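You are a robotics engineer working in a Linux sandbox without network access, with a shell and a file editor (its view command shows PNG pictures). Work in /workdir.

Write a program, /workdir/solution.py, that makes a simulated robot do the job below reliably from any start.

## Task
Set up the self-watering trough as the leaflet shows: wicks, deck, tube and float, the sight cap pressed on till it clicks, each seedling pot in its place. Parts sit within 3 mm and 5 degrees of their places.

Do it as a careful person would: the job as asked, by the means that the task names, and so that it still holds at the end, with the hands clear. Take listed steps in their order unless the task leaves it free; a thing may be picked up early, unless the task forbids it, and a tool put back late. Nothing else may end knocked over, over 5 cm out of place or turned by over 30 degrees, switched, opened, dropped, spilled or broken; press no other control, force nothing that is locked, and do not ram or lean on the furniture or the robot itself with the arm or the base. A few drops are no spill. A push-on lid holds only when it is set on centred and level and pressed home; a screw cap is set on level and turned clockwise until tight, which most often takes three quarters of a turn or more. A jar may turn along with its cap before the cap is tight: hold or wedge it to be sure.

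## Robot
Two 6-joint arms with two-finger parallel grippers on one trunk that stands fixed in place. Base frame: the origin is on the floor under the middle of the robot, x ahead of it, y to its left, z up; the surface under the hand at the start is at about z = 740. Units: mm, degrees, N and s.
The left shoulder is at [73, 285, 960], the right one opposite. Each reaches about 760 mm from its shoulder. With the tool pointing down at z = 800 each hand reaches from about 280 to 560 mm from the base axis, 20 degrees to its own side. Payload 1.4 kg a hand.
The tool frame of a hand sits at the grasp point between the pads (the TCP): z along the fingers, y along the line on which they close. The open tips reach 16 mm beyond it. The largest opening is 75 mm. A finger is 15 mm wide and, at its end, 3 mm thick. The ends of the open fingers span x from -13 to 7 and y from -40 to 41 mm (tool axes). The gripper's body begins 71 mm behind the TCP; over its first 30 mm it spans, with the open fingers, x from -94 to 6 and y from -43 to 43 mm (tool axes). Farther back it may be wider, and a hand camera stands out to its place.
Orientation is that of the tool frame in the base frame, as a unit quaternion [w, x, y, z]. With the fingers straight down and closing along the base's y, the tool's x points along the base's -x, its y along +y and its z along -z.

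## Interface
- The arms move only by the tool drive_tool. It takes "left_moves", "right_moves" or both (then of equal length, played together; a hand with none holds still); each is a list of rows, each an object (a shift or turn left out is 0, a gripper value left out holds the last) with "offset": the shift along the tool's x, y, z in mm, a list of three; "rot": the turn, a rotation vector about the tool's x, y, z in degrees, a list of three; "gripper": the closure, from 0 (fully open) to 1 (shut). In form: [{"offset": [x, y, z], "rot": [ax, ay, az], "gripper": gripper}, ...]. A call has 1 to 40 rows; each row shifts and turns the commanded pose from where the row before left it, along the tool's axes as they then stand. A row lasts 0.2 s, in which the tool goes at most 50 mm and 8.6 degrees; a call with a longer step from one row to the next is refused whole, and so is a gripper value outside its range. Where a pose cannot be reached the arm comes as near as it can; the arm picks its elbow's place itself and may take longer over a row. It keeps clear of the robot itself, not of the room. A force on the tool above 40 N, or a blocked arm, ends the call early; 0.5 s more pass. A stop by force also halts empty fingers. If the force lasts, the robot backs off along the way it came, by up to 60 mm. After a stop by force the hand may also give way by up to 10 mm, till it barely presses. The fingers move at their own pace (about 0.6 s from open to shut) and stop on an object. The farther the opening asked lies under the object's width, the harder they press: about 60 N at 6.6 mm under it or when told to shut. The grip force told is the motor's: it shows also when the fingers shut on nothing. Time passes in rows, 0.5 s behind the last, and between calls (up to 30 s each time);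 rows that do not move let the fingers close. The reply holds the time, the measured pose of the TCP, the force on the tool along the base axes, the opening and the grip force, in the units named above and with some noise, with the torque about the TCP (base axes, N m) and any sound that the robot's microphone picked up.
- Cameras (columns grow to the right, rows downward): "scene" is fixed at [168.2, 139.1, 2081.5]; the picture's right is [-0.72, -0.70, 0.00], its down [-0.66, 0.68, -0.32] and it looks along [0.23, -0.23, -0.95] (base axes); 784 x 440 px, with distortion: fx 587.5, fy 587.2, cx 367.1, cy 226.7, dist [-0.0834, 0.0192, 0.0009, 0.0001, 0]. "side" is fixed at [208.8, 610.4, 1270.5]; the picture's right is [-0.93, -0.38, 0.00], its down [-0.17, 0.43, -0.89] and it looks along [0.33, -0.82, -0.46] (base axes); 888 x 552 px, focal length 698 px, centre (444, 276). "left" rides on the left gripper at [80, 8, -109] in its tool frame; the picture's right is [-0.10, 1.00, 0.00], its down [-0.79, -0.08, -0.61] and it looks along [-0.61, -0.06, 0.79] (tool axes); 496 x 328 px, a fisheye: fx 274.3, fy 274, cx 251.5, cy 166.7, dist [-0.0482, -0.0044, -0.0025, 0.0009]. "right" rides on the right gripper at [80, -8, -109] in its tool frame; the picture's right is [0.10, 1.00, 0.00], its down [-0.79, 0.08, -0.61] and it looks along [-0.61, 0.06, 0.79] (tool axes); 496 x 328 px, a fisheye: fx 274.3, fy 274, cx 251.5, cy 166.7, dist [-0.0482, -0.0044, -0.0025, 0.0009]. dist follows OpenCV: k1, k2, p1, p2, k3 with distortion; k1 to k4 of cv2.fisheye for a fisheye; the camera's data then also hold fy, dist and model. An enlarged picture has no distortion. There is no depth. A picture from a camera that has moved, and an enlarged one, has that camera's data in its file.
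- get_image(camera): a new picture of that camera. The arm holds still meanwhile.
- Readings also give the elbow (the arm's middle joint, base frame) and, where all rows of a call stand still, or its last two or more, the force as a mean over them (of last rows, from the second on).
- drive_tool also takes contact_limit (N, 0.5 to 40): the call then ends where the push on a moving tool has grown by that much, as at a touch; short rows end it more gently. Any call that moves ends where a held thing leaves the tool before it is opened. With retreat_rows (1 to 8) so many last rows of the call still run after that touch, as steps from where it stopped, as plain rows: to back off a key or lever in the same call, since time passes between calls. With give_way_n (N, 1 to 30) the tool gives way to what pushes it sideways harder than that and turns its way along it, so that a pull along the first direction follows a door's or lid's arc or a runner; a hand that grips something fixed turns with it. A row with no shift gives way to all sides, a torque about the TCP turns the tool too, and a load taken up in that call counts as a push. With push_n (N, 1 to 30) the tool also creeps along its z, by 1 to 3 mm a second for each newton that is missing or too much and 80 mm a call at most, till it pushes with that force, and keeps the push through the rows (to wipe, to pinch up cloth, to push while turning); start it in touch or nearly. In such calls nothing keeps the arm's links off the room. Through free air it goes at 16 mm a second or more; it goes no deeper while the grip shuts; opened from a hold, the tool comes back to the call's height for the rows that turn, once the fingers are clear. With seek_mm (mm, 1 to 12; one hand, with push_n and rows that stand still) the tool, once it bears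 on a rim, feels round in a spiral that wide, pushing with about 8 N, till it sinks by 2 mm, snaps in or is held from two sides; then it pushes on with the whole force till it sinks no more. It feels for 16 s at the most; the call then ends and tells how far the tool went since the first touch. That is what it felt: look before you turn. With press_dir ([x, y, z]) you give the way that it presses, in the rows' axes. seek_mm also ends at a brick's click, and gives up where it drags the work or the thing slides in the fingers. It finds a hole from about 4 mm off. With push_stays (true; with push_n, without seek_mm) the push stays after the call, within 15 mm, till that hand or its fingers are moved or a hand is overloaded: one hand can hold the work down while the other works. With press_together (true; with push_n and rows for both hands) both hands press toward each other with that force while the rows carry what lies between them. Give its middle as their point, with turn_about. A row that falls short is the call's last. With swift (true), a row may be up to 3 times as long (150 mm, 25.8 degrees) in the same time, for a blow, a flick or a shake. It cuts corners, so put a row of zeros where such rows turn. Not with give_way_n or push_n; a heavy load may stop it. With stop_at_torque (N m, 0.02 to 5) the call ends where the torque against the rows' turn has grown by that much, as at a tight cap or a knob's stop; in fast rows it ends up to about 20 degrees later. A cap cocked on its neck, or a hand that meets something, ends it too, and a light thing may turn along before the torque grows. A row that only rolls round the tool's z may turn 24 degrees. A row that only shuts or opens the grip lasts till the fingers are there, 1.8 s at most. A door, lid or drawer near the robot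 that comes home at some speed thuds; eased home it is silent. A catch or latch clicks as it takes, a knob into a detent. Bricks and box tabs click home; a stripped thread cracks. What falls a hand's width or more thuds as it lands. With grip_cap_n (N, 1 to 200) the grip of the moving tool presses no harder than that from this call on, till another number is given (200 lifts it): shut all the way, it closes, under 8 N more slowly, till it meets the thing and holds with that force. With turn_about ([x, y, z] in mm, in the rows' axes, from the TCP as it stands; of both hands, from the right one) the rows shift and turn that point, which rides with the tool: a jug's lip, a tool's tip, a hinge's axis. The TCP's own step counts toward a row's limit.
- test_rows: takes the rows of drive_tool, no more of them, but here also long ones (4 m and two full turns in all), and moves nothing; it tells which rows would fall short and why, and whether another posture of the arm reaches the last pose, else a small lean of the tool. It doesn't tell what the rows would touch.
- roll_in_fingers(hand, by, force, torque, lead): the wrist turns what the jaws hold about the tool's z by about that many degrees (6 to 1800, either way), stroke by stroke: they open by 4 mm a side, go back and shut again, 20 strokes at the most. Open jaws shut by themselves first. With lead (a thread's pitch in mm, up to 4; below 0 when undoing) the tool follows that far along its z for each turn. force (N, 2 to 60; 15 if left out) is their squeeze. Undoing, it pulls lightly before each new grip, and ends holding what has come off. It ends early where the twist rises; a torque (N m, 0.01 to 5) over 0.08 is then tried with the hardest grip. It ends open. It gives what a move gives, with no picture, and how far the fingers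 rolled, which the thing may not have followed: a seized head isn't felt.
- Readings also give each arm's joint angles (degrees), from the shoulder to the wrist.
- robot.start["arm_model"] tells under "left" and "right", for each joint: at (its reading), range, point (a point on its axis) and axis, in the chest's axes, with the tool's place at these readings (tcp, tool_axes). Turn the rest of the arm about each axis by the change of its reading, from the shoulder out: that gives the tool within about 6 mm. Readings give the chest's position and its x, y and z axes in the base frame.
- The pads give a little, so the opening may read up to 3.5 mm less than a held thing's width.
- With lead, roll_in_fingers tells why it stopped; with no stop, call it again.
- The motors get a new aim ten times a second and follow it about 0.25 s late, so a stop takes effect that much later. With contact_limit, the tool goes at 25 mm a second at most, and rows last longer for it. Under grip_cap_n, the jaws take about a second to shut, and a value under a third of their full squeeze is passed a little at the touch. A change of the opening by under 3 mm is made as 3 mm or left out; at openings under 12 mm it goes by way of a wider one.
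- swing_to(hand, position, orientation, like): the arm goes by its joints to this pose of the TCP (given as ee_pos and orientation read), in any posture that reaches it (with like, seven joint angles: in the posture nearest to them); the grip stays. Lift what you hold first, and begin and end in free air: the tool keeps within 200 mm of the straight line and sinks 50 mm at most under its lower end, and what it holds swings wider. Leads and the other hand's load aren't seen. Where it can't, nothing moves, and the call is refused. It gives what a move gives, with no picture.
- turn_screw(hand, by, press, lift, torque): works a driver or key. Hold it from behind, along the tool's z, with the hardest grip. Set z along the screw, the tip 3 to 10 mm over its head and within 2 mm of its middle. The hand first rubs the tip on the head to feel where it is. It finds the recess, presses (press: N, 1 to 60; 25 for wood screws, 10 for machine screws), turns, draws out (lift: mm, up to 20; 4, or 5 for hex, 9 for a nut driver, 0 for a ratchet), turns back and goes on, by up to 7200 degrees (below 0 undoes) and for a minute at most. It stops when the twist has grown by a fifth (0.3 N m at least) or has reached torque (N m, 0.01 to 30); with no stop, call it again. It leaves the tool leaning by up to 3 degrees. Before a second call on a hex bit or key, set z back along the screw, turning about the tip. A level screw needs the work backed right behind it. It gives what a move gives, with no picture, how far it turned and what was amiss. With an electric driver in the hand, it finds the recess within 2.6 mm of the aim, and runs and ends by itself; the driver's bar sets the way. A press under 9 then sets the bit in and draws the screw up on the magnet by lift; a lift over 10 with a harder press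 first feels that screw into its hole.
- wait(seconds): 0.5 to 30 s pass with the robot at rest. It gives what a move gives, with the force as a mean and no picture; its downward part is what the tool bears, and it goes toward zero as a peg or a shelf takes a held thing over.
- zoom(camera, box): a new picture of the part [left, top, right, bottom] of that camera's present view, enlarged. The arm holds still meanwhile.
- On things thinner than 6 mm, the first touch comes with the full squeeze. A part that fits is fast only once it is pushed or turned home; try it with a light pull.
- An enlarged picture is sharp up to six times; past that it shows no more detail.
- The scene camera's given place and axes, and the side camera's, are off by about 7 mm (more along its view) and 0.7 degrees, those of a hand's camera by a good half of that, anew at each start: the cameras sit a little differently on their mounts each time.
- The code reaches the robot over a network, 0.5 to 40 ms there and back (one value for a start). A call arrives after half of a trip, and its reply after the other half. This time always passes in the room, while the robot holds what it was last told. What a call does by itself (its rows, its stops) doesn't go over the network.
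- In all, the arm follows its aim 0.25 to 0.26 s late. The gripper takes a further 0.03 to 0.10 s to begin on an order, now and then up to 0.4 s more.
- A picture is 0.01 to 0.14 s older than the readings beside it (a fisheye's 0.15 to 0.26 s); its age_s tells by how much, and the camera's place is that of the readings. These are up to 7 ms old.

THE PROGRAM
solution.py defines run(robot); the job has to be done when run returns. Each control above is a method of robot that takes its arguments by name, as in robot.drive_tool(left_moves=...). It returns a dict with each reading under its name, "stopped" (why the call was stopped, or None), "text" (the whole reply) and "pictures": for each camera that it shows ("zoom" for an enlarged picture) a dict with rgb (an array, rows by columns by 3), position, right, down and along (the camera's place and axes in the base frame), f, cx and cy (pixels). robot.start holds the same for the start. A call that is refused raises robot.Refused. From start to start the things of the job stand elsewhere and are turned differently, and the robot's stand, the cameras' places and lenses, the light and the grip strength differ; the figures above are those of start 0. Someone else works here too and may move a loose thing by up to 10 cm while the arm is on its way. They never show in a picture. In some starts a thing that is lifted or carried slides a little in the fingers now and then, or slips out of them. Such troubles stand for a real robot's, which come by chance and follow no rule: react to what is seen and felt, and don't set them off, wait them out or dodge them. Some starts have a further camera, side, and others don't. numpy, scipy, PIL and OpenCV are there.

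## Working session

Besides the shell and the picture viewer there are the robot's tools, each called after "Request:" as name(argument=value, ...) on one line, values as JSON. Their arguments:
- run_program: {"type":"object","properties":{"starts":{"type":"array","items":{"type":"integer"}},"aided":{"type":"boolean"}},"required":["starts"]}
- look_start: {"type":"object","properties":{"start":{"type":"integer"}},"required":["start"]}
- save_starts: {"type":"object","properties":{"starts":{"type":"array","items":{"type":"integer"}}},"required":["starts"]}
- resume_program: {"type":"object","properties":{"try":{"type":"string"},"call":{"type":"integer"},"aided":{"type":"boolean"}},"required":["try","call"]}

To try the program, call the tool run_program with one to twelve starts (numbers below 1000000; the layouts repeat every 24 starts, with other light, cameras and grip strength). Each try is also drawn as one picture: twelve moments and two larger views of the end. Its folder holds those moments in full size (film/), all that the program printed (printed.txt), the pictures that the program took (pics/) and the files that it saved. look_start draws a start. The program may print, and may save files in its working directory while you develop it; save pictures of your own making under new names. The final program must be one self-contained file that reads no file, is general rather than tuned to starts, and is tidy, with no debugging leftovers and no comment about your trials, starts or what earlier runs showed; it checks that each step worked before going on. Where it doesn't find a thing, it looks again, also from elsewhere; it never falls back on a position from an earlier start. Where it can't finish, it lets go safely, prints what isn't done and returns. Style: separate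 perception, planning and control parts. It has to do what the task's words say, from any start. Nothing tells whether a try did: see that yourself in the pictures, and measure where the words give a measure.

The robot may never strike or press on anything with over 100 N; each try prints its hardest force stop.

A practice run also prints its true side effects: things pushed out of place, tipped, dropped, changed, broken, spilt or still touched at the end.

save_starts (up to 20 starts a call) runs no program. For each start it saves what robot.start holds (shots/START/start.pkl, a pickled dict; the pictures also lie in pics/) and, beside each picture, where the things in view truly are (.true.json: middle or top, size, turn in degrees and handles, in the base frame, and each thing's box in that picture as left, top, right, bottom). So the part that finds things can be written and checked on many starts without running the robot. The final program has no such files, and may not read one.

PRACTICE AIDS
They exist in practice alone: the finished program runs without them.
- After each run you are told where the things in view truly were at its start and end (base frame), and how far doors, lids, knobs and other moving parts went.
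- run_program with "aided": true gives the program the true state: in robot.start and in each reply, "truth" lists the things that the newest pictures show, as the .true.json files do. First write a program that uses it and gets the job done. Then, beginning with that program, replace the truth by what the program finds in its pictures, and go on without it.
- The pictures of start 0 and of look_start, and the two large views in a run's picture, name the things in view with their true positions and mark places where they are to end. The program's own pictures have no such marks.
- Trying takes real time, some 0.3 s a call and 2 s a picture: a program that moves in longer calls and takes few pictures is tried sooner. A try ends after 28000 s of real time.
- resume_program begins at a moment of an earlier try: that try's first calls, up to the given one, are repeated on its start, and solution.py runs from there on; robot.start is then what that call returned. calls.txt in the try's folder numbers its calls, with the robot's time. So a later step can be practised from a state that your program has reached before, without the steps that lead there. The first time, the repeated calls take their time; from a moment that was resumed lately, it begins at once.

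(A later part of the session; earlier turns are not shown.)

Request:
run_program(starts=[96,97,98,99,100,101,102,103,104,105,106,107], aided=true)

```text
start 96: the program ran to its end; ended at 8 s after 6 calls; force stops 0; side effects: none; picture: runs/026_start96/film.png
truly, at the start (base frame, mm): watering trough middle [565.0, -209.0, 771.0], turned 99.0 degrees; clay wick middle [480.0, -399.0, 758.0], turned 22.0 degrees; clay wick middle [291.0, -140.0, 758.0], turned -75.0 degrees; clay wick middle [305.0, -390.0, 758.0], turned 104.0 degrees; pot deck middle [433.0, 70.0, 754.0], turned -140.0 degrees; level tube middle [456.0, -248.0, 775.0], turned -76.0 degrees; level float middle [358.0, -213.0, 789.0], turned -90.0 degrees; pink seedling pot middle [286.0, -218.0, 787.0], turned -53.0 degrees; yellow seedling pot middle [540.0, -454.0, 787.0], turned -31.0 degrees; blue seedling pot middle [455.0, -121.0, 787.0], turned -169.0 degrees; sight cap middle [434.0, -324.0, 755.0], turned -20.0 degrees; parts block middle [358.0, -170.0, 748.0], turned -90.0 degrees; address label middle [463.0, 340.0, 815.0], turned -90.0 degrees; filter screen middle [438.0, -615.0, 757.0], turned -90.0 degrees; valve wheel middle [348.0, -665.0, 753.0], turned -90.0 degrees; label feeder middle [489.0, 340.0, 777.0], turned -90.0 degrees
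truly, at the end (base frame, mm): watering trough middle [565.0, -209.0, 771.0], turned 99.0 degrees; clay wick middle [480.0, -399.0, 758.0], turned 22.0 degrees; clay wick middle [291.0, -140.0, 758.0], turned -75.0 degrees; clay wick middle [305.0, -390.0, 758.0], turned 104.0 degrees; pot deck middle [433.0, 70.0, 754.0], turned -140.0 degrees; level tube middle [456.0, -248.0, 775.0], turned -76.0 degrees; level float middle [358.0, -213.0, 789.0], turned -90.0 degrees; pink seedling pot middle [286.0, -218.0, 787.0], turned -53.0 degrees; yellow seedling pot middle [540.0, -454.0, 787.0], turned -31.0 degrees; blue seedling pot middle [455.0, -121.0, 787.0], turned -169.0 degrees; sight cap middle [434.0, -324.0, 755.0], turned -20.0 degrees; plant carton back bottom flap middle [332.0, 570.0, 751.0], turned to 0.0 degrees (shut 90.0, open 0.0); valve wheel middle [348.0, -665.0, 753.0], turned -90.0 degrees; plant carton right bottom flap middle [336.0, 535.0, 744.0], turned to -0.0 degrees (shut 90.0, open 0.0); plant carton front bottom flap middle [332.0, 720.0, 742.0], turned to 0.0 degrees (shut 90.0, open 0.0); pressure gauge middle [358.0, -750.0, 755.0], turned -65.0 degrees
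truly, parts that move: plant carton back bottom flap turns from 90 (shut) to 0 (open) degrees: 0 at the start, 0 to 0 on the way, 0 at the end; plant carton right bottom flap turns from 90 (shut) to 0 (open) degrees: -0 at the start, -0 to -0 on the way, -0 at the end; plant carton front bottom flap turns from 90 (shut) to 0 (open) degrees: 0 at the start, 0 to 0 on the way, 0 at the end; plant carton left bottom flap turns from 90 (shut) to 0 (open) degrees: 0 at the start, 0 to 0 on the way, 0 at the end

start 97: the program ran to its end; ended at 8 s after 6 calls; force stops 0; side effects: none; picture: runs/026_start97/film.png
truly, at the start (base frame, mm): watering trough middle [538.0, -190.0, 771.0], turned -90.0 degrees; clay wick middle [537.0, -9.0, 758.0], turned -128.0 degrees; clay wick middle [602.0, -278.0, 758.0], turned 133.0 degrees; clay wick middle [322.0, -328.0, 758.0], turned -99.0 degrees; pot deck middle [451.0, 154.0, 754.0], turned 141.0 degrees; level tube middle [403.0, -372.0, 775.0], turned -137.0 degrees; level float middle [348.0, -138.0, 789.0], turned -90.0 degrees; pink seedling pot middle [613.0, -514.0, 787.0], turned -39.0 degrees; yellow seedling pot middle [473.0, -401.0, 787.0], turned 55.0 degrees; blue seedling pot middle [579.0, -421.0, 787.0], turned -3.0 degrees; sight cap middle [301.0, -433.0, 755.0], turned -17.0 degrees; parts block middle [348.0, -95.0, 748.0], turned -90.0 degrees; filter screen middle [438.0, -615.0, 757.0], turned -90.0 degrees; trough leaflet middle [725.0, -211.0, 873.0], turned -90.0 degrees; address label middle [463.0, 340.0, 815.0], turned -90.0 degrees; valve wheel middle [348.0, -665.0, 753.0], turned -90.0 degrees
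truly, at the end (base frame, mm): watering trough middle [538.0, -190.0, 771.0], turned -90.0 degrees; clay wick middle [537.0, -9.0, 758.0], turned -128.0 degrees; clay wick middle [602.0, -278.0, 758.0], turned 133.0 degrees; clay wick middle [322.0, -328.0, 758.0], turned -99.0 degrees; pot deck middle [451.0, 154.0, 754.0], turned 141.0 degrees; level tube middle [403.0, -372.0, 775.0], turned -137.0 degrees; level float middle [348.0, -138.0, 789.0], turned -90.0 degrees; pink seedling pot middle [613.0, -514.0, 787.0], turned -39.0 degrees; yellow seedling pot middle [473.0, -401.0, 787.0], turned 55.0 degrees; blue seedling pot middle [579.0, -421.0, 787.0], turned -3.0 degrees; sight cap middle [301.0, -433.0, 755.0], turned -17.0 degrees; plant carton back bottom flap middle [332.0, 570.0, 751.0], turned to 0.0 degrees (shut 90.0, open 0.0); plant carton right bottom flap middle [336.0, 535.0, 744.0], turned to -0.0 degrees (shut 90.0, open 0.0); valve wheel middle [348.0, -665.0, 753.0], turned -90.0 degrees; plant carton front bottom flap middle [332.0, 720.0, 742.0], turned to 0.0 degrees (shut 90.0, open 0.0); plant carton left bottom flap middle [336.0, 755.0, 748.0], turned to 0.0 degrees (shut 90.0, open 0.0)
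truly, parts that move: plant carton back bottom flap turns from 90 (shut) to 0 (open) degrees: 0 at the start, 0 to 0 on the way, 0 at the end; plant carton right bottom flap turns from 90 (shut) to 0 (open) degrees: -0 at the start, -0 to -0 on the way, -0 at the end; plant carton front bottom flap turns from 90 (shut) to 0 (open) degrees: 0 at the start, 0 to 0 on the way, 0 at the end; plant carton left bottom flap turns from 90 (shut) to 0 (open) degrees: 0 at the start, 0 to 0 on the way, 0 at the end

start 98: the program ran to its end; ended at 8 s after 6 calls; force stops 0; side effects: none; picture: runs/026_start98/film.png
truly, at the start (base frame, mm): watering trough middle [622.0, -163.0, 771.0], turned 82.0 degrees; clay wick middle [383.0, -256.0, 758.0], turned -21.0 degrees; clay wick middle [524.0, 191.0, 758.0], turned -82.0 degrees; clay wick middle [465.0, -14.0, 758.0], turned -134.0 degrees; pot deck middle [559.0, 102.0, 754.0], turned -7.0 degrees; level tube middle [454.0, -383.0, 775.0], turned 130.0 degrees; level float middle [363.0, -127.0, 789.0], turned -110.0 degrees; pink seedling pot middle [458.0, -299.0, 787.0], turned 131.0 degrees; yellow seedling pot middle [613.0, -428.0, 787.0], turned 59.0 degrees; blue seedling pot middle [503.0, -97.0, 787.0], turned -47.0 degrees; sight cap middle [509.0, -186.0, 755.0], turned 5.0 degrees; address label middle [513.0, 390.0, 815.0], turned -90.0 degrees; parts block middle [378.0, -86.0, 748.0], turned -110.0 degrees; plant carton right bottom flap middle [386.0, 585.0, 744.0], turned to -0.0 degrees (shut 90.0, open 0.0); plant carton back bottom flap middle [382.0, 620.0, 751.0], turned to 0.0 degrees (shut 90.0, open 0.0); label feeder middle [539.0, 390.0, 777.0], turned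 -90.0 degrees
truly, at the end (base frame, mm): watering trough middle [622.0, -163.0, 771.0], turned 82.0 degrees; clay wick middle [383.0, -256.0, 758.0], turned -21.0 degrees; clay wick middle [524.0, 191.0, 758.0], turned -82.0 degrees; clay wick middle [465.0, -14.0, 758.0], turned -134.0 degrees; pot deck middle [559.0, 102.0, 754.0], turned -7.0 degrees; level tube middle [454.0, -383.0, 775.0], turned 130.0 degrees; level float middle [363.0, -127.0, 789.0], turned -110.0 degrees; pink seedling pot middle [458.0, -299.0, 787.0], turned 131.0 degrees; yellow seedling pot middle [613.0, -428.0, 787.0], turned 59.0 degrees; blue seedling pot middle [503.0, -97.0, 787.0], turned -47.0 degrees; sight cap middle [509.0, -186.0, 755.0], turned 5.0 degrees; valve wheel middle [398.0, -615.0, 753.0], turned -90.0 degrees; plant carton back bottom flap middle [382.0, 620.0, 751.0], turned to 0.0 degrees (shut 90.0, open 0.0); plant carton right bottom flap middle [386.0, 585.0, 744.0], turned to -0.0 degrees (shut 90.0, open 0.0); pressure gauge middle [408.0, -700.0, 755.0], turned -65.0 degrees
truly, parts that move: plant carton right bottom flap turns from 90 (shut) to 0 (open) degrees: -0 at the start, -0 to -0 on the way, -0 at the end; plant carton back bottom flap turns from 90 (shut) to 0 (open) degrees: 0 at the start, 0 to 0 on the way, 0 at the end

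start 99: the program ran to its end; ended at 9 s after 6 calls; force stops 0; side effects: none; picture: runs/026_start99/film.png
truly, at the start (base frame, mm): watering trough middle [536.0, -190.0, 771.0], turned -88.0 degrees; clay wick middle [386.0, -249.0, 758.0], turned -36.0 degrees; clay wick middle [439.0, -251.0, 758.0], turned -81.0 degrees; clay wick middle [422.0, -218.0, 758.0], turned -65.0 degrees; pot deck middle [559.0, 136.0, 754.0], turned 141.0 degrees; level tube middle [266.0, -261.0, 775.0], turned 39.0 degrees; level float middle [334.0, -137.0, 789.0], turned -82.0 degrees; pink seedling pot middle [502.0, -426.0, 787.0], turned -95.0 degrees; yellow seedling pot middle [419.0, -472.0, 787.0], turned 170.0 degrees; blue seedling pot middle [388.0, -312.0, 787.0], turned -120.0 degrees; sight cap middle [419.0, -150.0, 755.0], turned 22.0 degrees; parts block middle [329.0, -94.0, 748.0], turned -82.0 degrees; valve wheel middle [348.0, -615.0, 753.0], turned -90.0 degrees; pressure gauge middle [358.0, -700.0, 755.0], turned -65.0 degrees; filter screen middle [438.0, -565.0, 757.0], turned -90.0 degrees; filter bowl middle [533.0, -580.0, 767.0], turned -90.0 degrees
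truly, at the end (base frame, mm): watering trough middle [536.0, -190.0, 771.0], turned -88.0 degrees; clay wick middle [386.0, -249.0, 758.0], turned -36.0 degrees; clay wick middle [439.0, -251.0, 758.0], turned -81.0 degrees; clay wick middle [422.0, -218.0, 758.0], turned -65.0 degrees; pot deck middle [559.0, 136.0, 754.0], turned 141.0 degrees; level tube middle [266.0, -261.0, 775.0], turned 39.0 degrees; level float middle [334.0, -137.0, 789.0], turned -82.0 degrees; pink seedling pot middle [502.0, -426.0, 787.0], turned -95.0 degrees; yellow seedling pot middle [419.0, -472.0, 787.0], turned 170.0 degrees; blue seedling pot middle [388.0, -312.0, 787.0], turned -120.0 degrees; sight cap middle [419.0, -150.0, 755.0], turned 22.0 degrees; valve wheel middle [348.0, -615.0, 753.0], turned -90.0 degrees; plant carton back bottom flap middle [332.0, 620.0, 751.0], turned to 0.0 degrees (shut 90.0, open 0.0); plant carton right bottom flap middle [336.0, 585.0, 744.0], turned to -0.0 degrees (shut 90.0, open 0.0); pressure gauge middle [358.0, -700.0, 755.0], turned -65.0 degrees; plant carton front bottom flap middle [332.0, 770.0, 742.0], turned to 0.0 degrees (shut 90.0, open 0.0)
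truly, parts that move: plant carton back bottom flap turns from 90 (shut) to 0 (open) degrees: 0 at the start, 0 to 0 on the way, 0 at the end; plant carton right bottom flap turns from 90 (shut) to 0 (open) degrees: -0 at the start, -0 to -0 on the way, -0 at the end; plant carton front bottom flap turns from 90 (shut) to 0 (open) degrees: 0 at the start, 0 to 0 on the way, 0 at the end

start 100: the program ran to its end; ended at 9 s after 6 calls; force stops 0; side effects: none; picture: runs/026_start100/film.png
truly, at the start (base frame, mm): watering trough middle [538.0, -90.0, 771.0], turned -90.0 degrees; clay wick middle [470.0, -32.0, 758.0], turned 152.0 degrees; clay wick middle [575.0, 74.0, 758.0], turned -13.0 degrees; clay wick middle [344.0, -336.0, 758.0], turned 16.0 degrees; pot deck middle [415.0, 194.0, 754.0], turned 172.0 degrees; level tube middle [624.0, -288.0, 775.0], turned -42.0 degrees; level float middle [358.0, -113.0, 789.0], turned -90.0 degrees; pink seedling pot middle [357.0, -394.0, 787.0], turned -71.0 degrees; yellow seedling pot middle [291.0, -188.0, 787.0], turned -94.0 degrees; blue seedling pot middle [412.0, -233.0, 787.0], turned 100.0 degrees; sight cap middle [439.0, -117.0, 755.0], turned 116.0 degrees; parts block middle [358.0, -70.0, 748.0], turned -90.0 degrees; address label middle [463.0, 440.0, 815.0], turned -90.0 degrees; label feeder middle [489.0, 440.0, 777.0], turned -90.0 degrees; trough leaflet middle [743.0, 4.0, 873.0], turned -95.0 degrees
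truly, at the end (base frame, mm): watering trough middle [538.0, -90.0, 771.0], turned -90.0 degrees; clay wick middle [470.0, -32.0, 758.0], turned 152.0 degrees; clay wick middle [575.0, 74.0, 758.0], turned -13.0 degrees; clay wick middle [344.0, -336.0, 758.0], turned 16.0 degrees; pot deck middle [415.0, 194.0, 754.0], turned 172.0 degrees; level tube middle [624.0, -288.0, 775.0], turned -42.0 degrees; level float middle [358.0, -113.0, 789.0], turned -90.0 degrees; pink seedling pot middle [357.0, -394.0, 787.0], turned -71.0 degrees; yellow seedling pot middle [291.0, -188.0, 787.0], turned -94.0 degrees; blue seedling pot middle [412.0, -233.0, 787.0], turned 100.0 degrees; sight cap middle [439.0, -117.0, 755.0], turned 116.0 degrees; plant carton right bottom flap middle [336.0, 635.0, 744.0], turned to -0.0 degrees (shut 90.0, open 0.0); plant carton back bottom flap middle [332.0, 670.0, 751.0], turned to 0.0 degrees (shut 90.0, open 0.0); valve wheel middle [348.0, -565.0, 753.0], turned -90.0 degrees; pressure gauge middle [358.0, -650.0, 755.0], turned -65.0 degrees; address label middle [463.0, 440.0, 815.0], turned -90.0 degrees
truly, parts that move: plant carton right bottom flap turns from 90 (shut) to 0 (open) degrees: -0 at the start, -0 to -0 on the way, -0 at the end; plant carton back bottom flap turns from 90 (shut) to 0 (open) degrees: 0 at the start, 0 to 0 on the way, 0 at the end; plant carton right wall turns from 90 (shut) to 0 (open) degrees: 2 at the start, 2 to 2 on the way, 2 at the end

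start 101: the program ran to its end; ended at 9 s after 6 calls; force stops 0; side effects: none; picture: runs/026_start101/film.png
truly, at the start (base frame, mm): watering trough middle [492.0, -89.0, 771.0], turned 91.0 degrees; clay wick middle [360.0, -334.0, 758.0], turned 29.0 degrees; clay wick middle [600.0, -108.0, 758.0], turned -74.0 degrees; clay wick middle [465.0, -322.0, 758.0], turned 50.0 degrees; pot deck middle [403.0, 181.0, 754.0], turned 140.0 degrees; level tube middle [470.0, -411.0, 775.0], turned 95.0 degrees; level float middle [275.0, -111.0, 789.0], turned -96.0 degrees; pink seedling pot middle [278.0, -390.0, 787.0], turned 141.0 degrees; yellow seedling pot middle [371.0, -397.0, 787.0], turned -145.0 degrees; blue seedling pot middle [368.0, -126.0, 787.0], turned -124.0 degrees; sight cap middle [380.0, -36.0, 755.0], turned 133.0 degrees; parts block middle [280.0, -68.0, 748.0], turned -96.0 degrees; address label middle [413.0, 390.0, 815.0], turned -90.0 degrees; filter screen middle [388.0, -565.0, 757.0], turned -90.0 degrees; label feeder middle [439.0, 390.0, 777.0], turned -90.0 degrees; trough leaflet middle [745.0, -145.0, 873.0], turned -97.0 degrees
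truly, at the end (base frame, mm): watering trough middle [492.0, -89.0, 771.0], turned 91.0 degrees; clay wick middle [360.0, -334.0, 758.0], turned 29.0 degrees; clay wick middle [600.0, -108.0, 758.0], turned -74.0 degrees; clay wick middle [465.0, -322.0, 758.0], turned 50.0 degrees; pot deck middle [403.0, 181.0, 754.0], turned 140.0 degrees; level tube middle [470.0, -411.0, 775.0], turned 95.0 degrees; level float middle [275.0, -111.0, 789.0], turned -96.0 degrees; pink seedling pot middle [278.0, -390.0, 787.0], turned 141.0 degrees; yellow seedling pot middle [371.0, -397.0, 787.0], turned -145.0 degrees; blue seedling pot middle [368.0, -126.0, 787.0], turned -124.0 degrees; sight cap middle [380.0, -36.0, 755.0], turned 133.0 degrees; plant carton back bottom flap middle [282.0, 620.0, 751.0], turned to 0.0 degrees (shut 90.0, open 0.0); plant carton right bottom flap middle [286.0, 585.0, 744.0], turned to -0.0 degrees (shut 90.0, open 0.0); valve wheel middle [298.0, -615.0, 753.0], turned -90.0 degrees; pressure gauge middle [308.0, -700.0, 755.0], turned -65.0 degrees; plant carton back wall middle [376.0, 620.0, 751.0], turned to 178.0 degrees (shut 90.0, open 0.0)
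truly, parts that move: plant carton back bottom flap turns from 90 (shut) to 0 (open) degrees: 0 at the start, 0 to 0 on the way, 0 at the end; plant carton right bottom flap turns from 90 (shut) to 0 (open) degrees: -0 at the start, -0 to -0 on the way, -0 at the end; plant carton back wall turns from 90 (shut) to 0 (open) degrees: 178 at the start, 178 to 178 on the way, 178 at the end; plant carton right wall turns from 90 (shut) to 0 (open) degrees: 2 at the start, 2 to 2 on the way, 2 at the end

start 102: the program ran to its end; ended at 9 s after 11 calls; force stops 0; side effects: none; picture: runs/026_start102/film.png
truly, at the start (base frame, mm): watering trough middle [666.0, 240.0, 771.0], turned 103.0 degrees; clay wick middle [387.0, 462.0, 758.0], turned 103.0 degrees; clay wick middle [406.0, 417.0, 758.0], turned 111.0 degrees; clay wick middle [443.0, 173.0, 758.0], turned 122.0 degrees; pot deck middle [590.0, 607.0, 754.0], turned -140.0 degrees; level tube middle [466.0, 45.0, 775.0], turned 31.0 degrees; level float middle [471.0, 289.0, 789.0], turned -86.0 degrees; pink seedling pot middle [547.0, 237.0, 787.0], turned -89.0 degrees; yellow seedling pot middle [659.0, 7.0, 787.0], turned -138.0 degrees; blue seedling pot middle [389.0, 207.0, 787.0], turned -79.0 degrees; sight cap middle [538.0, 127.0, 755.0], turned -5.0 degrees; parts block middle [468.0, 331.0, 748.0], turned -86.0 degrees; valve wheel middle [448.0, -165.0, 753.0], turned -90.0 degrees; filter screen middle [538.0, -115.0, 757.0], turned -90.0 degrees; pressure gauge middle [458.0, -250.0, 755.0], turned -65.0 degrees; filter bowl middle [633.0, -130.0, 767.0], turned -90.0 degrees
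truly, at the end (base frame, mm): watering trough middle [666.0, 240.0, 771.0], turned 103.0 degrees; clay wick middle [387.0, 462.0, 758.0], turned 103.0 degrees; clay wick middle [406.0, 417.0, 758.0], turned 111.0 degrees; clay wick middle [443.0, 173.0, 758.0], turned 122.0 degrees; pot deck middle [590.0, 607.0, 754.0], turned -140.0 degrees; level tube middle [466.0, 45.0, 775.0], turned 31.0 degrees; level float middle [471.0, 289.0, 789.0], turned -86.0 degrees; pink seedling pot middle [547.0, 237.0, 787.0], turned -89.0 degrees; yellow seedling pot middle [659.0, 7.0, 787.0], turned -138.0 degrees; blue seedling pot middle [389.0, 207.0, 787.0], turned -79.0 degrees; sight cap middle [538.0, 127.0, 755.0], turned -5.0 degrees

start 103: the program ran to its end; ended at 9 s after 6 calls; force stops 0; side effects: none; picture: runs/026_start103/film.png
truly, at the start (base frame, mm): watering trough middle [620.0, -133.0, 771.0], turned -96.0 degrees; clay wick middle [467.0, 6.0, 758.0], turned 174.0 degrees; clay wick middle [360.0, -171.0, 758.0], turned -123.0 degrees; clay wick middle [487.0, -177.0, 758.0], turned 102.0 degrees; pot deck middle [512.0, 136.0, 754.0], turned 3.0 degrees; level tube middle [473.0, -236.0, 775.0], turned 149.0 degrees; level float middle [408.0, -163.0, 789.0], turned -90.0 degrees; pink seedling pot middle [387.0, -337.0, 787.0], turned 141.0 degrees; yellow seedling pot middle [717.0, -419.0, 787.0], turned -102.0 degrees; blue seedling pot middle [489.0, -403.0, 787.0], turned -117.0 degrees; sight cap middle [484.0, -72.0, 755.0], turned 2.0 degrees; parts block middle [408.0, -120.0, 748.0], turned -90.0 degrees; address label middle [513.0, 390.0, 815.0], turned -90.0 degrees; filter screen middle [488.0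, -565.0, 757.0], turned -90.0 degrees
truly, at the end (base frame, mm): watering trough middle [620.0, -133.0, 771.0], turned -96.0 degrees; clay wick middle [467.0, 6.0, 758.0], turned 174.0 degrees; clay wick middle [360.0, -171.0, 758.0], turned -123.0 degrees; clay wick middle [487.0, -177.0, 758.0], turned 102.0 degrees; pot deck middle [512.0, 136.0, 754.0], turned 3.0 degrees; level tube middle [473.0, -236.0, 775.0], turned 149.0 degrees; level float middle [408.0, -163.0, 789.0], turned -90.0 degrees; pink seedling pot middle [387.0, -337.0, 787.0], turned 141.0 degrees; yellow seedling pot middle [717.0, -419.0, 787.0], turned -102.0 degrees; blue seedling pot middle [489.0, -403.0, 787.0], turned -117.0 degrees; sight cap middle [484.0, -72.0, 755.0], turned 2.0 degrees; plant carton back bottom flap middle [382.0, 620.0, 751.0], turned to 0.0 degrees (shut 90.0, open 0.0); valve wheel middle [398.0, -615.0, 753.0], turned -90.0 degrees; plant carton right bottom flap middle [386.0, 585.0, 744.0], turned to -0.0 degrees (shut 90.0, open 0.0); pressure gauge middle [408.0, -700.0, 755.0], turned -65.0 degrees
truly, parts that move: plant carton back bottom flap turns from 90 (shut) to 0 (open) degrees: 0 at the start, 0 to 0 on the way, 0 at the end; plant carton right bottom flap turns from 90 (shut) to 0 (open) degrees: -0 at the start, -0 to -0 on the way, -0 at the end

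start 104: the program ran to its end; ended at 8 s after 6 calls; force stops 0; side effects: none; picture: runs/026_start104/film.png
truly, at the start (base frame, mm): watering trough middle [655.0, -66.0, 771.0], turned -83.0 degrees; clay wick middle [533.0, -176.0, 758.0], turned 1.0 degrees; clay wick middle [569.0, -94.0, 758.0], turned -131.0 degrees; clay wick middle [539.0, 110.0, 758.0], turned -37.0 degrees; pot deck middle [564.0, 192.0, 754.0], turned -6.0 degrees; level tube middle [570.0, -155.0, 775.0], turned -91.0 degrees; level float middle [451.0, -108.0, 789.0], turned -92.0 degrees; pink seedling pot middle [500.0, -375.0, 787.0], turned -45.0 degrees; yellow seedling pot middle [518.0, -273.0, 787.0], turned 25.0 degrees; blue seedling pot middle [393.0, -332.0, 787.0], turned -22.0 degrees; sight cap middle [432.0, -224.0, 755.0], turned 86.0 degrees; valve wheel middle [448.0, -565.0, 753.0], turned -90.0 degrees; parts block middle [452.0, -65.0, 748.0], turned -92.0 degrees; pressure gauge middle [458.0, -650.0, 755.0], turned -65.0 degrees; filter screen middle [538.0, -515.0, 757.0], turned -90.0 degrees; filter bowl middle [633.0, -530.0, 767.0], turned -90.0 degrees
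truly, at the end (base frame, mm): watering trough middle [655.0, -66.0, 771.0], turned -83.0 degrees; clay wick middle [533.0, -176.0, 758.0], turned 1.0 degrees; clay wick middle [569.0, -94.0, 758.0], turned -131.0 degrees; clay wick middle [539.0, 110.0, 758.0], turned -37.0 degrees; pot deck middle [564.0, 192.0, 754.0], turned -6.0 degrees; level tube middle [570.0, -155.0, 775.0], turned -91.0 degrees; level float middle [451.0, -108.0, 789.0], turned -92.0 degrees; pink seedling pot middle [500.0, -375.0, 787.0], turned -45.0 degrees; yellow seedling pot middle [518.0, -273.0, 787.0], turned 25.0 degrees; blue seedling pot middle [393.0, -332.0, 787.0], turned -22.0 degrees; sight cap middle [432.0, -224.0, 755.0], turned 86.0 degrees; valve wheel middle [448.0, -565.0, 753.0], turned -90.0 degrees; plant carton right bottom flap middle [436.0, 635.0, 744.0], turned to -0.0 degrees (shut 90.0, open 0.0); plant carton back bottom flap middle [432.0, 670.0, 751.0], turned to 0.0 degrees (shut 90.0, open 0.0)
truly, parts that move: plant carton right bottom flap turns from 90 (shut) to 0 (open) degrees: -0 at the start, -0 to -0 on the way, -0 at the end; plant carton back bottom flap turns from 90 (shut) to 0 (open) degrees: 0 at the start, 0 to 0 on the way, 0 at the end

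start 105: the program ran to its end; ended at 8 s after 6 calls; force stops 0; side effects: none; picture: runs/026_start105/film.png
truly, at the start (base frame, mm): watering trough middle [468.0, -188.0, 771.0], turned 78.0 degrees; clay wick middle [348.0, -364.0, 758.0], turned 121.0 degrees; clay wick middle [492.0, 11.0, 758.0], turned -14.0 degrees; clay wick middle [567.0, -169.0, 758.0], turned -166.0 degrees; pot deck middle [502.0, 156.0, 754.0], turned -28.0 degrees; level tube middle [357.0, -265.0, 775.0], turned 88.0 degrees; level float middle [358.0, -163.0, 789.0], turned -90.0 degrees; pink seedling pot middle [502.0, -495.0, 787.0], turned 125.0 degrees; yellow seedling pot middle [613.0, -284.0, 787.0], turned 21.0 degrees; blue seedling pot middle [348.0, -446.0, 787.0], turned 154.0 degrees; sight cap middle [625.0, -155.0, 755.0], turned -97.0 degrees; parts block middle [358.0, -120.0, 748.0], turned -90.0 degrees; address label middle [463.0, 390.0, 815.0], turned -90.0 degrees; filter screen middle [438.0, -565.0, 757.0], turned -90.0 degrees
truly, at the end (base frame, mm): watering trough middle [468.0, -188.0, 771.0], turned 78.0 degrees; clay wick middle [348.0, -364.0, 758.0], turned 121.0 degrees; clay wick middle [492.0, 11.0, 758.0], turned -14.0 degrees; clay wick middle [567.0, -169.0, 758.0], turned -166.0 degrees; pot deck middle [502.0, 156.0, 754.0], turned -28.0 degrees; level tube middle [357.0, -265.0, 775.0], turned 88.0 degrees; level float middle [358.0, -163.0, 789.0], turned -90.0 degrees; pink seedling pot middle [502.0, -495.0, 787.0], turned 125.0 degrees; yellow seedling pot middle [613.0, -284.0, 787.0], turned 21.0 degrees; blue seedling pot middle [348.0, -446.0, 787.0], turned 154.0 degrees; sight cap middle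 [625.0, -155.0, 755.0], turned -97.0 degrees; plant carton back bottom flap middle [332.0, 620.0, 751.0], turned to 0.0 degrees (shut 90.0, open 0.0); plant carton right bottom flap middle [336.0, 585.0, 744.0], turned to -0.0 degrees (shut 90.0, open 0.0); valve wheel middle [348.0, -615.0, 753.0], turned -90.0 degrees; pressure gauge middle [358.0, -700.0, 755.0], turned -65.0 degrees; plant carton right wall middle [426.0, 585.0, 744.0], turned to 2.0 degrees (shut 90.0, open 0.0)
truly, parts that move: plant carton back bottom flap turns from 90 (shut) to 0 (open) degrees: 0 at the start, 0 to 0 on the way, 0 at the end; plant carton right bottom flap turns from 90 (shut) to 0 (open) degrees: -0 at the start, -0 to -0 on the way, -0 at the end; plant carton right wall turns from 90 (shut) to 0 (open) degrees: 2 at the start, 2 to 2 on the way, 2 at the end; plant carton back wall turns from 90 (shut) to 0 (open) degrees: 178 at the start, 178 to 178 on the way, 178 at the end

start 106: the program ran to its end; ended at 8 s after 6 calls; force stops 0; side effects: none; picture: runs/026_start106/film.png
truly, at the start (base frame, mm): watering trough middle [622.0, -101.0, 771.0], turned 120.0 degrees; clay wick middle [656.0, 110.0, 758.0], turned -166.0 degrees; clay wick middle [390.0, -123.0, 758.0], turned 3.0 degrees; clay wick middle [369.0, -294.0, 758.0], turned -87.0 degrees; pot deck middle [539.0, 251.0, 754.0], turned -173.0 degrees; level tube middle [498.0, 92.0, 775.0], turned -72.0 degrees; level float middle [467.0, -161.0, 789.0], turned -80.0 degrees; pink seedling pot middle [456.0, -295.0, 787.0], turned -76.0 degrees; yellow seedling pot middle [452.0, -457.0, 787.0], turned -145.0 degrees; blue seedling pot middle [537.0, -339.0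, 787.0], turned 37.0 degrees; sight cap middle [712.0, -318.0, 755.0], turned -94.0 degrees; parts block middle [459.0, -118.0, 748.0], turned -80.0 degrees; address label middle [563.0, 440.0, 815.0], turned -90.0 degrees; plant carton right bottom flap middle [436.0, 635.0, 744.0], turned to -0.0 degrees (shut 90.0, open 0.0); label feeder middle [589.0, 440.0, 777.0], turned -90.0 degrees; plant carton back bottom flap middle [432.0, 670.0, 751.0], turned to 0.0 degrees (shut 90.0, open 0.0)
truly, at the end (base frame, mm): watering trough middle [622.0, -101.0, 771.0], turned 120.0 degrees; clay wick middle [656.0, 110.0, 758.0], turned -166.0 degrees; clay wick middle [390.0, -123.0, 758.0], turned 3.0 degrees; clay wick middle [369.0, -294.0, 758.0], turned -87.0 degrees; pot deck middle [539.0, 251.0, 754.0], turned -173.0 degrees; level tube middle [498.0, 92.0, 775.0], turned -72.0 degrees; level float middle [467.0, -161.0, 789.0], turned -80.0 degrees; pink seedling pot middle [456.0, -295.0, 787.0], turned -76.0 degrees; yellow seedling pot middle [452.0, -457.0, 787.0], turned -145.0 degrees; blue seedling pot middle [537.0, -339.0, 787.0], turned 37.0 degrees; sight cap middle [712.0, -318.0, 755.0], turned -94.0 degrees; valve wheel middle [448.0, -565.0, 753.0], turned -90.0 degrees; plant carton right bottom flap middle [436.0, 635.0, 744.0], turned to -0.0 degrees (shut 90.0, open 0.0); plant carton back bottom flap middle [432.0, 670.0, 751.0], turned to 0.0 degrees (shut 90.0, open 0.0)
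truly, parts that move: plant carton right bottom flap turns from 90 (shut) to 0 (open) degrees: -0 at the start, -0 to -0 on the way, -0 at the end; plant carton back bottom flap turns from 90 (shut) to 0 (open) degrees: 0 at the start, 0 to 0 on the way, 0 at the end

start 107: the program ran to its end; ended at 9 s after 6 calls; force stops 0; side effects: none; picture: runs/026_start107/film.png
truly, at the start (base frame, mm): watering trough middle [546.0, -180.0, 771.0], turned 88.0 degrees; clay wick middle [391.0, -94.0, 758.0], turned 85.0 degrees; clay wick middle [465.0, 238.0, 758.0], turned 3.0 degrees; clay wick middle [426.0, -262.0, 758.0], turned -135.0 degrees; pot deck middle [501.0, 134.0, 754.0], turned 3.0 degrees; level tube middle [466.0, -296.0, 775.0], turned -97.0 degrees; level float middle [327.0, -215.0, 789.0], turned -89.0 degrees; pink seedling pot middle [417.0, -203.0, 787.0], turned -122.0 degrees; yellow seedling pot middle [464.0, -372.0, 787.0], turned -154.0 degrees; blue seedling pot middle [319.0, -365.0, 787.0], turned -77.0 degrees; sight cap middle [393.0, -449.0, 755.0], turned 2.0 degrees; valve wheel middle [348.0, -615.0, 753.0], turned -90.0 degrees; parts block middle [326.0, -172.0, 748.0], turned -89.0 degrees; pressure gauge middle [358.0, -700.0, 755.0], turned -65.0 degrees; filter screen middle [438.0, -565.0, 757.0], turned -90.0 degrees; filter bowl middle [533.0, -580.0, 767.0], turned -90.0 degrees
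truly, at the end (base frame, mm): watering trough middle [546.0, -180.0, 771.0], turned 88.0 degrees; clay wick middle [391.0, -94.0, 758.0], turned 85.0 degrees; clay wick middle [465.0, 238.0, 758.0], turned 3.0 degrees; clay wick middle [426.0, -262.0, 758.0], turned -135.0 degrees; pot deck middle [501.0, 134.0, 754.0], turned 3.0 degrees; level tube middle [466.0, -296.0, 775.0], turned -97.0 degrees; level float middle [327.0, -215.0, 789.0], turned -89.0 degrees; pink seedling pot middle [417.0, -203.0, 787.0], turned -122.0 degrees; yellow seedling pot middle [464.0, -372.0, 787.0], turned -154.0 degrees; blue seedling pot middle [319.0, -365.0, 787.0], turned -77.0 degrees; sight cap middle [393.0, -449.0, 755.0], turned 2.0 degrees; plant carton back bottom flap middle [332.0, 620.0, 751.0], turned to 0.0 degrees (shut 90.0, open 0.0); plant carton right bottom flap middle [336.0, 585.0, 744.0], turned to -0.0 degrees (shut 90.0, open 0.0); valve wheel middle [348.0, -615.0, 753.0], turned -90.0 degrees; pressure gauge middle [358.0, -700.0, 755.0], turned -65.0 degrees; plant carton front bottom flap middle [332.0, 770.0, 742.0], turned to 0.0 degrees (shut 90.0, open 0.0)
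truly, parts that move: plant carton back bottom flap turns from 90 (shut) to 0 (open) degrees: 0 at the start, 0 to 0 on the way, 0 at the end; plant carton right bottom flap turns from 90 (shut) to 0 (open) degrees: -0 at the start, -0 to -0 on the way, -0 at the end; plant carton front bottom flap turns from 90 (shut) to 0 (open) degrees: 0 at the start, 0 to 0 on the way, 0 at the end
```

```bash
cd /workdir/dev; cat > sv5.py <<'E'
from vm import *
from common import truth
from sv import truth_pose
import time
KN={'watering trough':TROUGH,'trough leaflet':LEAFLET,'pot deck':DECK,'parts block':BLOCK,'level float':FLOAT,'pink seedling pot':POTS['pink'],'yellow seedling pot':POTS['yellow'],'blue seedling pot':POTS['blue'],'level tube':TUBE,'clay wick':WICK,'sight cap':CAP}
def tiles_of(run):
    files=sorted(glob.glob(rundir(run)+'/pics/*_zoom.png'),key=lambda f:int(os.path.basename(f).split('_')[0])); out=[]
    for f in files:
        j=json.load(open(f[:-4]+'.json'))
        if j['position'][2]>1500: j['rgb']=cv2.imread(f)[:,:,::-1].copy(); out.append(View(j))
        elif out: break
    return out
def setup(run):
    s=int(rundir(run).split('start')[-1]); st=pickle.load(open(f'/workdir/shots/{s%24}/start.pkl','rb')); arms=[]
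    for side in('left','right'):
        a=Arm(st['arm_model'][side],np.array(st['chest position'])); T,p,_=a.chain(np.array([80*np.sign(a.base[1]),-5,95,75,0,0.])); arms.append(np.vstack([p[:5],T[:3,3]]))
    return plan_view(tiles_of(run)),arms,truth(s%24)
if __name__=='__main__':
  for run in sys.argv[1:]:
    t0=time.time(); v,arms,tr=setup(run); B=Bench(); eye=Node(B.belief,None,v.told,variances((7,7,12),0.7))
    S=B.survey(eye,v,arms); C=Clutter(S); out=[]; d0=np.zeros(3)
    for t in B.things:
        Ts=[truth_pose(x) for x in tr if KN.get(x['name']) is t.kind]
        if t.state=='lost': out.append(t.kind.name+' LOST'); continue
        if not Ts or t.kind is LEAFLET: continue
        T=min(Ts,key=lambda T:np.linalg.norm((T-t.pose)[:3,3])); d=(t.pose-T)[:3,3]
        if t.kind is TROUGH: d0=d; out.append(f'off {d0.round()}')
        a=angle_between(T[:3,2],t.pose[:3,2]) if t.kind.round else angle_between(T[:3,0],t.pose[:3,0])
        if t.kind is BLOCK: a=min(a,180-a)
        if np.linalg.norm(d-d0)>9 or a>5: out.append(f'{t.kind.name} {(d-d0).round()} {a:.0f}')
    print(run,'; '.join(out),f'[{time.time()-t0:.0f}]',flush=True)
    im=v.rgb[:,:,::-1].copy(); uu,vv=np.meshgrid(np.arange(v.size[0]),np.arange(v.size[1])); 
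    X=np.stack([CORNER[0]+uu*PIXEL,CORNER[1]-vv*PIXEL,0*uu+TABLE+30],-1); m=(C.distance(X.reshape(-1,3))==0).reshape(uu.shape)
    im[m]=im[m]//2+np.array([0,0,120],np.uint8); m=~C.on_table(X)&~m; im[m]=im[m]//2+np.array([120,0,0],np.uint8)
    for t in B.standing():
        cv2.polylines(im,[cv2.convexHull(np.rint(S.pixels(apply(t.pose,t.kind.corners()))).astype(np.int32))],True,(0,255,255),1)
    cv2.imwrite(f'/tmp/sv{run}.png',im)
E
cat > svall.sh <<'E'
#!/bin/bash
cd /workdir/dev; printf '%s\n' "$@" | OMP_NUM_THREADS=1 xargs -P2 -n1 python3 sv5.py
E
chmod +x svall.sh; ./svall.sh $(cd ../runs; ls -d 026* 025* 024_start9 024_start11)
```

```text
024_start9 off [ 8. -4. -0.] [36]
024_start11 off [-4.  6. -0.] [37]
025_start12 off [ 3.  9. -0.] [39]
025_start1 off [-2.  1.  0.] [41]
025_start13 off [14. 11. -0.]; leaflet LOST; sight cap [403.   4.  -1.] 102 [34]
025_start4 off [-2.  4.  0.] [40]
026_start100 off [-12. -15.  -0.]; sight cap [265. 316.  -1.] 55 [37]
026_start101 off [ 5.  9. -0.]; sight cap [ 446. -251.   -1.] 48 [30]
026_start102 off [12.  4. -0.] [36]
026_start103 off [ 2. -5. -0.] [35]
026_start105 off [-1.  2. -0.]; leaflet LOST [35]
026_start104 off [-9.  4. -0.] [36]
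026_start106 off [-6. -0.  0.] [42]
026_start107 off [ 3.  5. -0.] [42]
026_start97 off [-19.  -3.  -0.]; sight cap [367. 237.  -1.] 11 [34]
026_start96 off [-18.  -3.   0.] [41]
026_start98 off [-3. -7. -0.] [35]
026_start99 off [ 9. -3. -0.] [36]
```

```bash
cd /workdir/dev; cat > /tmp/t.py <<'E'
import sys; sys.path.insert(0,'/workdir/dev')
from lib import *
ims=[]
for r in sys.argv[1:]:
    im=cv2.imread(f'/tmp/sv{r}.png'); im=im[300:1150,80:]; ims.append(cv2.resize(im,None,fx=.8,fy=.8,interpolation=cv2.INTER_AREA))
grid(ims,3)
E
python3 /tmp/t.py 025_start13 026_start100 026_start101 026_start97 026_start105 026_start96
```

```text
(no output)
```

View /workdir/v/a.png

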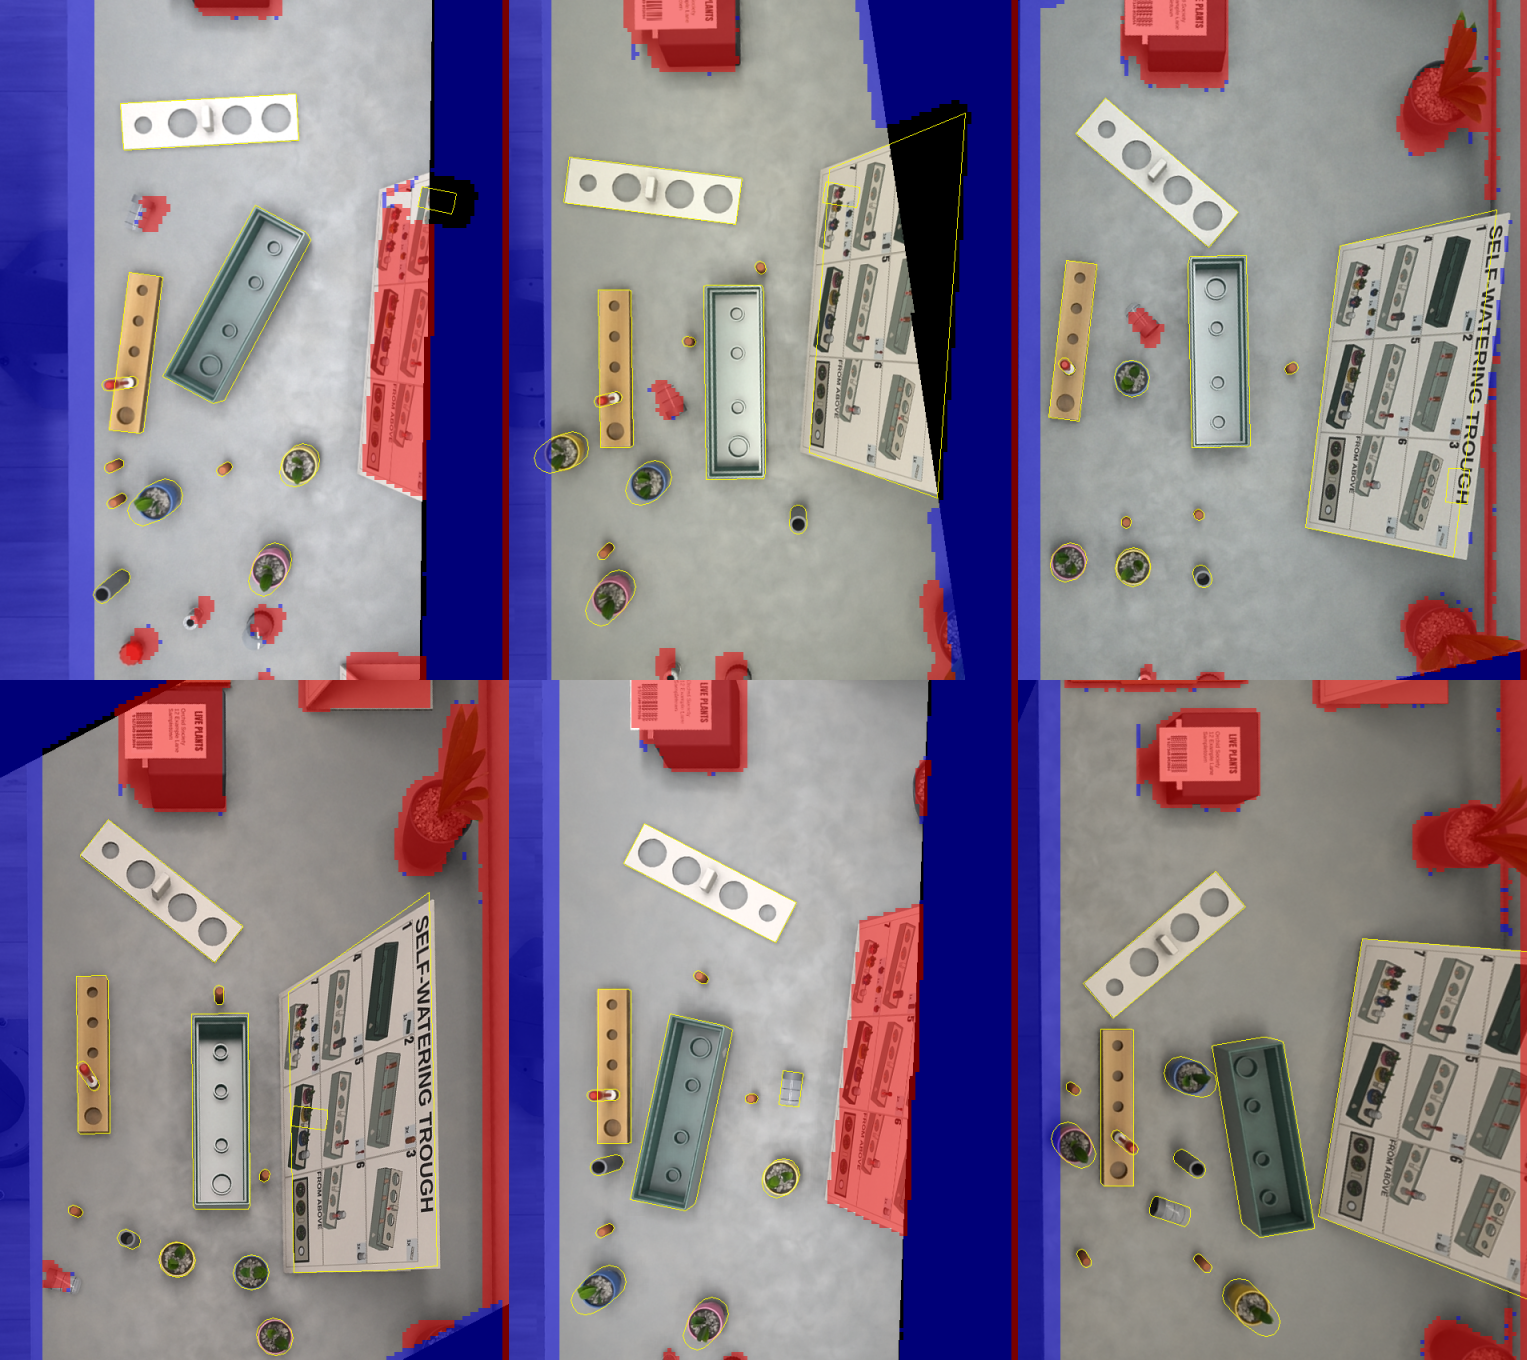

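```bash
cd /workdir/dev; cat > e_tmp.py <<'E'
from ed import *
between('src/e_survey.py','    def _plausible(','    def fit(','''    def _plausible(self, kind, mask, pose, spots):
        """A part lies where the mask is, with some bare table and little that is unexplained round it."""
        def share(points, of=mask):
            return lookup(of, self.pixels(points + spots[:, None])).mean(1)
        if kind.round:
            inside = apply(pose, np.outer((0.1, 0.3, 0.6, 0.9), UP * kind.steps[0][1]))
            outside, least, most = ring_points(kind.radius + 35, 0, n=12) + inside.mean(0), 0.2 if kind is CAP else 0.4, 0.55
            spots = spots[share(outside, self.bare) > 0.3]
        else:
            x, y, a, b, _ = kind.slabs[0]
            rim = np.array([(i, j, 0) for i in (-1, -0.5, 0, 0.5, 1) for j in (-1, 1)] + [(-1, 0, 0), (1, 0, 0)])
            inside, outside = (apply(pose, rim * (a, b, 0) + np.sign(rim) * margin + (x, y, 0)) for margin in (-3, 25))
            least, most = 0.65, 0.75
            spots = spots[share(inside[4:6]) > 0]
        spots = spots[share(inside) > least]
        spots = spots[share(outside) < most]
        return spots, (0.1 if kind.round else 0.4) * (share(inside) - share(outside))

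''')
between('src/e_survey.py','    def taken(','    def hidden_share(','''    def fits_with(self, thing, pose):
        """Whether a pose agrees with what is known: the place isn't taken, and a filled trough hasn't turned round."""
        middle = apply(pose, thing.kind.shape.centre)
        if thing is self.trough:
            return self.either_way(thing) or pose[:3, 0] @ thing.pose[:3, 0] > 0
        if self.leaflet.state != "lost" and (np.abs(apply(inv(self.leaflet.pose), middle)[:2] - (0, 150)) < (210, 150)).all():
            return False
        return not any(np.linalg.norm((t.middle - middle)[:2]) < 11 for t in self.standing()
                       if t.kind is thing.kind or {t.kind, thing.kind} == {WICK, FLOAT})

''')
E
python3 e_tmp.py; cat > t21.py <<'E'
from sv5 import *
_c=Survey.candidates
def c(self,kind,poses,near,within):
    fs=_c(self,kind,poses,near,within)
    if kind in (CAP,LEAFLET):
        seen=[]
        for f in sorted(fs,key=lambda f:-f.score):
            m=apply(self.eye@f.pose,kind.shape.centre)
            if all(np.linalg.norm(m-s)>25 for s in seen) and len(seen)<4:
                seen.append(m); o=ring_points(50,0,n=12)+m
                print('  ',kind.name,m.round(),f'{f.score:.2f} n{f.count} seen {f.seen:.2f} bare {lookup(self.bare,self.pixels(o)).mean():.2f}')
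    return fs
Survey.candidates=c
run=sys.argv[1]; v,arms,tr=setup(run); B=Bench(); eye=Node(B.belief,None,v.told,variances((7,7,12),0.7)); S=B.survey(eye,v,arms)
print(run,[t['centre'] for t in tr if t['name']=='sight cap'],B.cap.middle.round())
E
printf '%s\n' 025_start13 026_start100 026_start101 026_start97 026_start105 026_start96 | OMP_NUM_THREADS=1 xargs -P2 -I{} sh -c 'python3 t21.py {} > /tmp/o{}; cat /tmp/o{}'
```

```text
   sight cap [424. 133. 759.] 0.31 n134 seen 1.00 bare 1.00
   sight cap [621. 575. 756.] 0.29 n216 seen 1.00 bare 0.50
   sight cap [821. 168. 753.] 0.27 n139 seen 1.00 bare 0.25
   sight cap [ 422. -488.  756.] 0.22 n143 seen 1.00 bare 1.00
025_start13 [[407.0, 123.0, 755.0]] [423. 134. 755.]
   leaflet [731.  -9. 895.] 0.36 n110 seen 1.00 bare 0.00
   leaflet [754. -17. 878.] 0.28 n110 seen 1.00 bare 0.00
   leaflet [726. -35. 879.] 0.21 n110 seen 1.00 bare 0.00
   leaflet [723. -89. 874.] 0.21 n110 seen 1.00 bare 0.00
   sight cap [ 429. -132.  751.] 0.39 n220 seen 1.00 bare 1.00
   sight cap [ 849. -485.  755.] 0.31 n216 seen 1.00 bare 0.33
   sight cap [660. 166. 766.] 0.30 n123 seen 0.83 bare 0.50
   sight cap [ 830. -445.  755.] 0.27 n141 seen 1.00 bare 0.50
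026_start100 [[439.0, -117.0, 755.0]] [ 430. -132.  755.]
   leaflet [ 720. -134.  872.] 0.59 n110 seen 1.00 bare 0.00
   leaflet [ 759. -142.  868.] 0.39 n109 seen 1.00 bare 0.00
   sight cap [381. -26. 755.] 0.39 n163 seen 1.00 bare 1.00
   sight cap [ 847. -351.  757.] 0.27 n85 seen 0.61 bare 0.42
   sight cap [407. -55. 756.] 0.24 n141 seen 1.00 bare 0.58
   sight cap [492. 482. 756.] 0.24 n143 seen 1.00 bare 0.33
026_start101 [[380.0, -36.0, 755.0]] [380. -26. 755.]
   leaflet [ 704. -217.  891.] 0.41 n110 seen 1.00 bare 0.00
   leaflet [ 704. -188.  860.] 0.36 n110 seen 1.00 bare 0.00
   leaflet [ 783. -217.  868.] 0.27 n108 seen 1.00 bare 0.25
   sight cap [ 287. -437.  761.] 0.31 n143 seen 1.00 bare 0.92
   sight cap [ 607. -238.  747.] 0.28 n120 seen 0.86 bare 0.33
   sight cap [ 627. -192.  754.] 0.27 n74 seen 0.53 bare 0.42
   sight cap [620. -65. 757.] 0.26 n77 seen 0.57 bare 0.42
026_start97 [[301.0, -433.0, 755.0]] [ 606. -240.  754.]
   leaflet [ 682. -109.  866.] 0.07 n110 seen 1.00 bare 0.50
   leaflet [589. -38. 866.] 0.07 n110 seen 1.00 bare 0.92
   leaflet [ 670. -131.  870.] 0.05 n110 seen 1.00 bare 0.50
   sight cap [ 624. -152.  754.] 0.42 n196 seen 1.00 bare 0.92
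   sight cap [ 768. -621.  759.] 0.24 n143 seen 1.00 bare 0.33
   sight cap [ 358. -599.  757.] 0.24 n139 seen 1.00 bare 1.00
   sight cap [ 551. -676.  759.] 0.24 n139 seen 1.00 bare 0.58
026_start105 [[625.0, -155.0, 755.0]] [ 625. -152.  755.]
   leaflet [ 749. -145.  867.] 0.73 n102 seen 1.00 bare 0.00
   leaflet [ 788. -147.  873.] 0.21 n95 seen 1.00 bare 0.00
   leaflet [ 815. -167.  870.] 0.20 n91 seen 1.00 bare 0.00
   sight cap [ 417. -329.  755.] 0.42 n171 seen 1.00 bare 1.00
   sight cap [ 380. -316.  756.] 0.30 n139 seen 1.00 bare 0.83
   sight cap [ 326. -661.  755.] 0.28 n141 seen 1.00 bare 1.00
   sight cap [ 349. -756.  741.] 0.22 n141 seen 1.00 bare 1.00
026_start96 [[434.0, -324.0, 755.0]] [ 418. -329.  755.]
```

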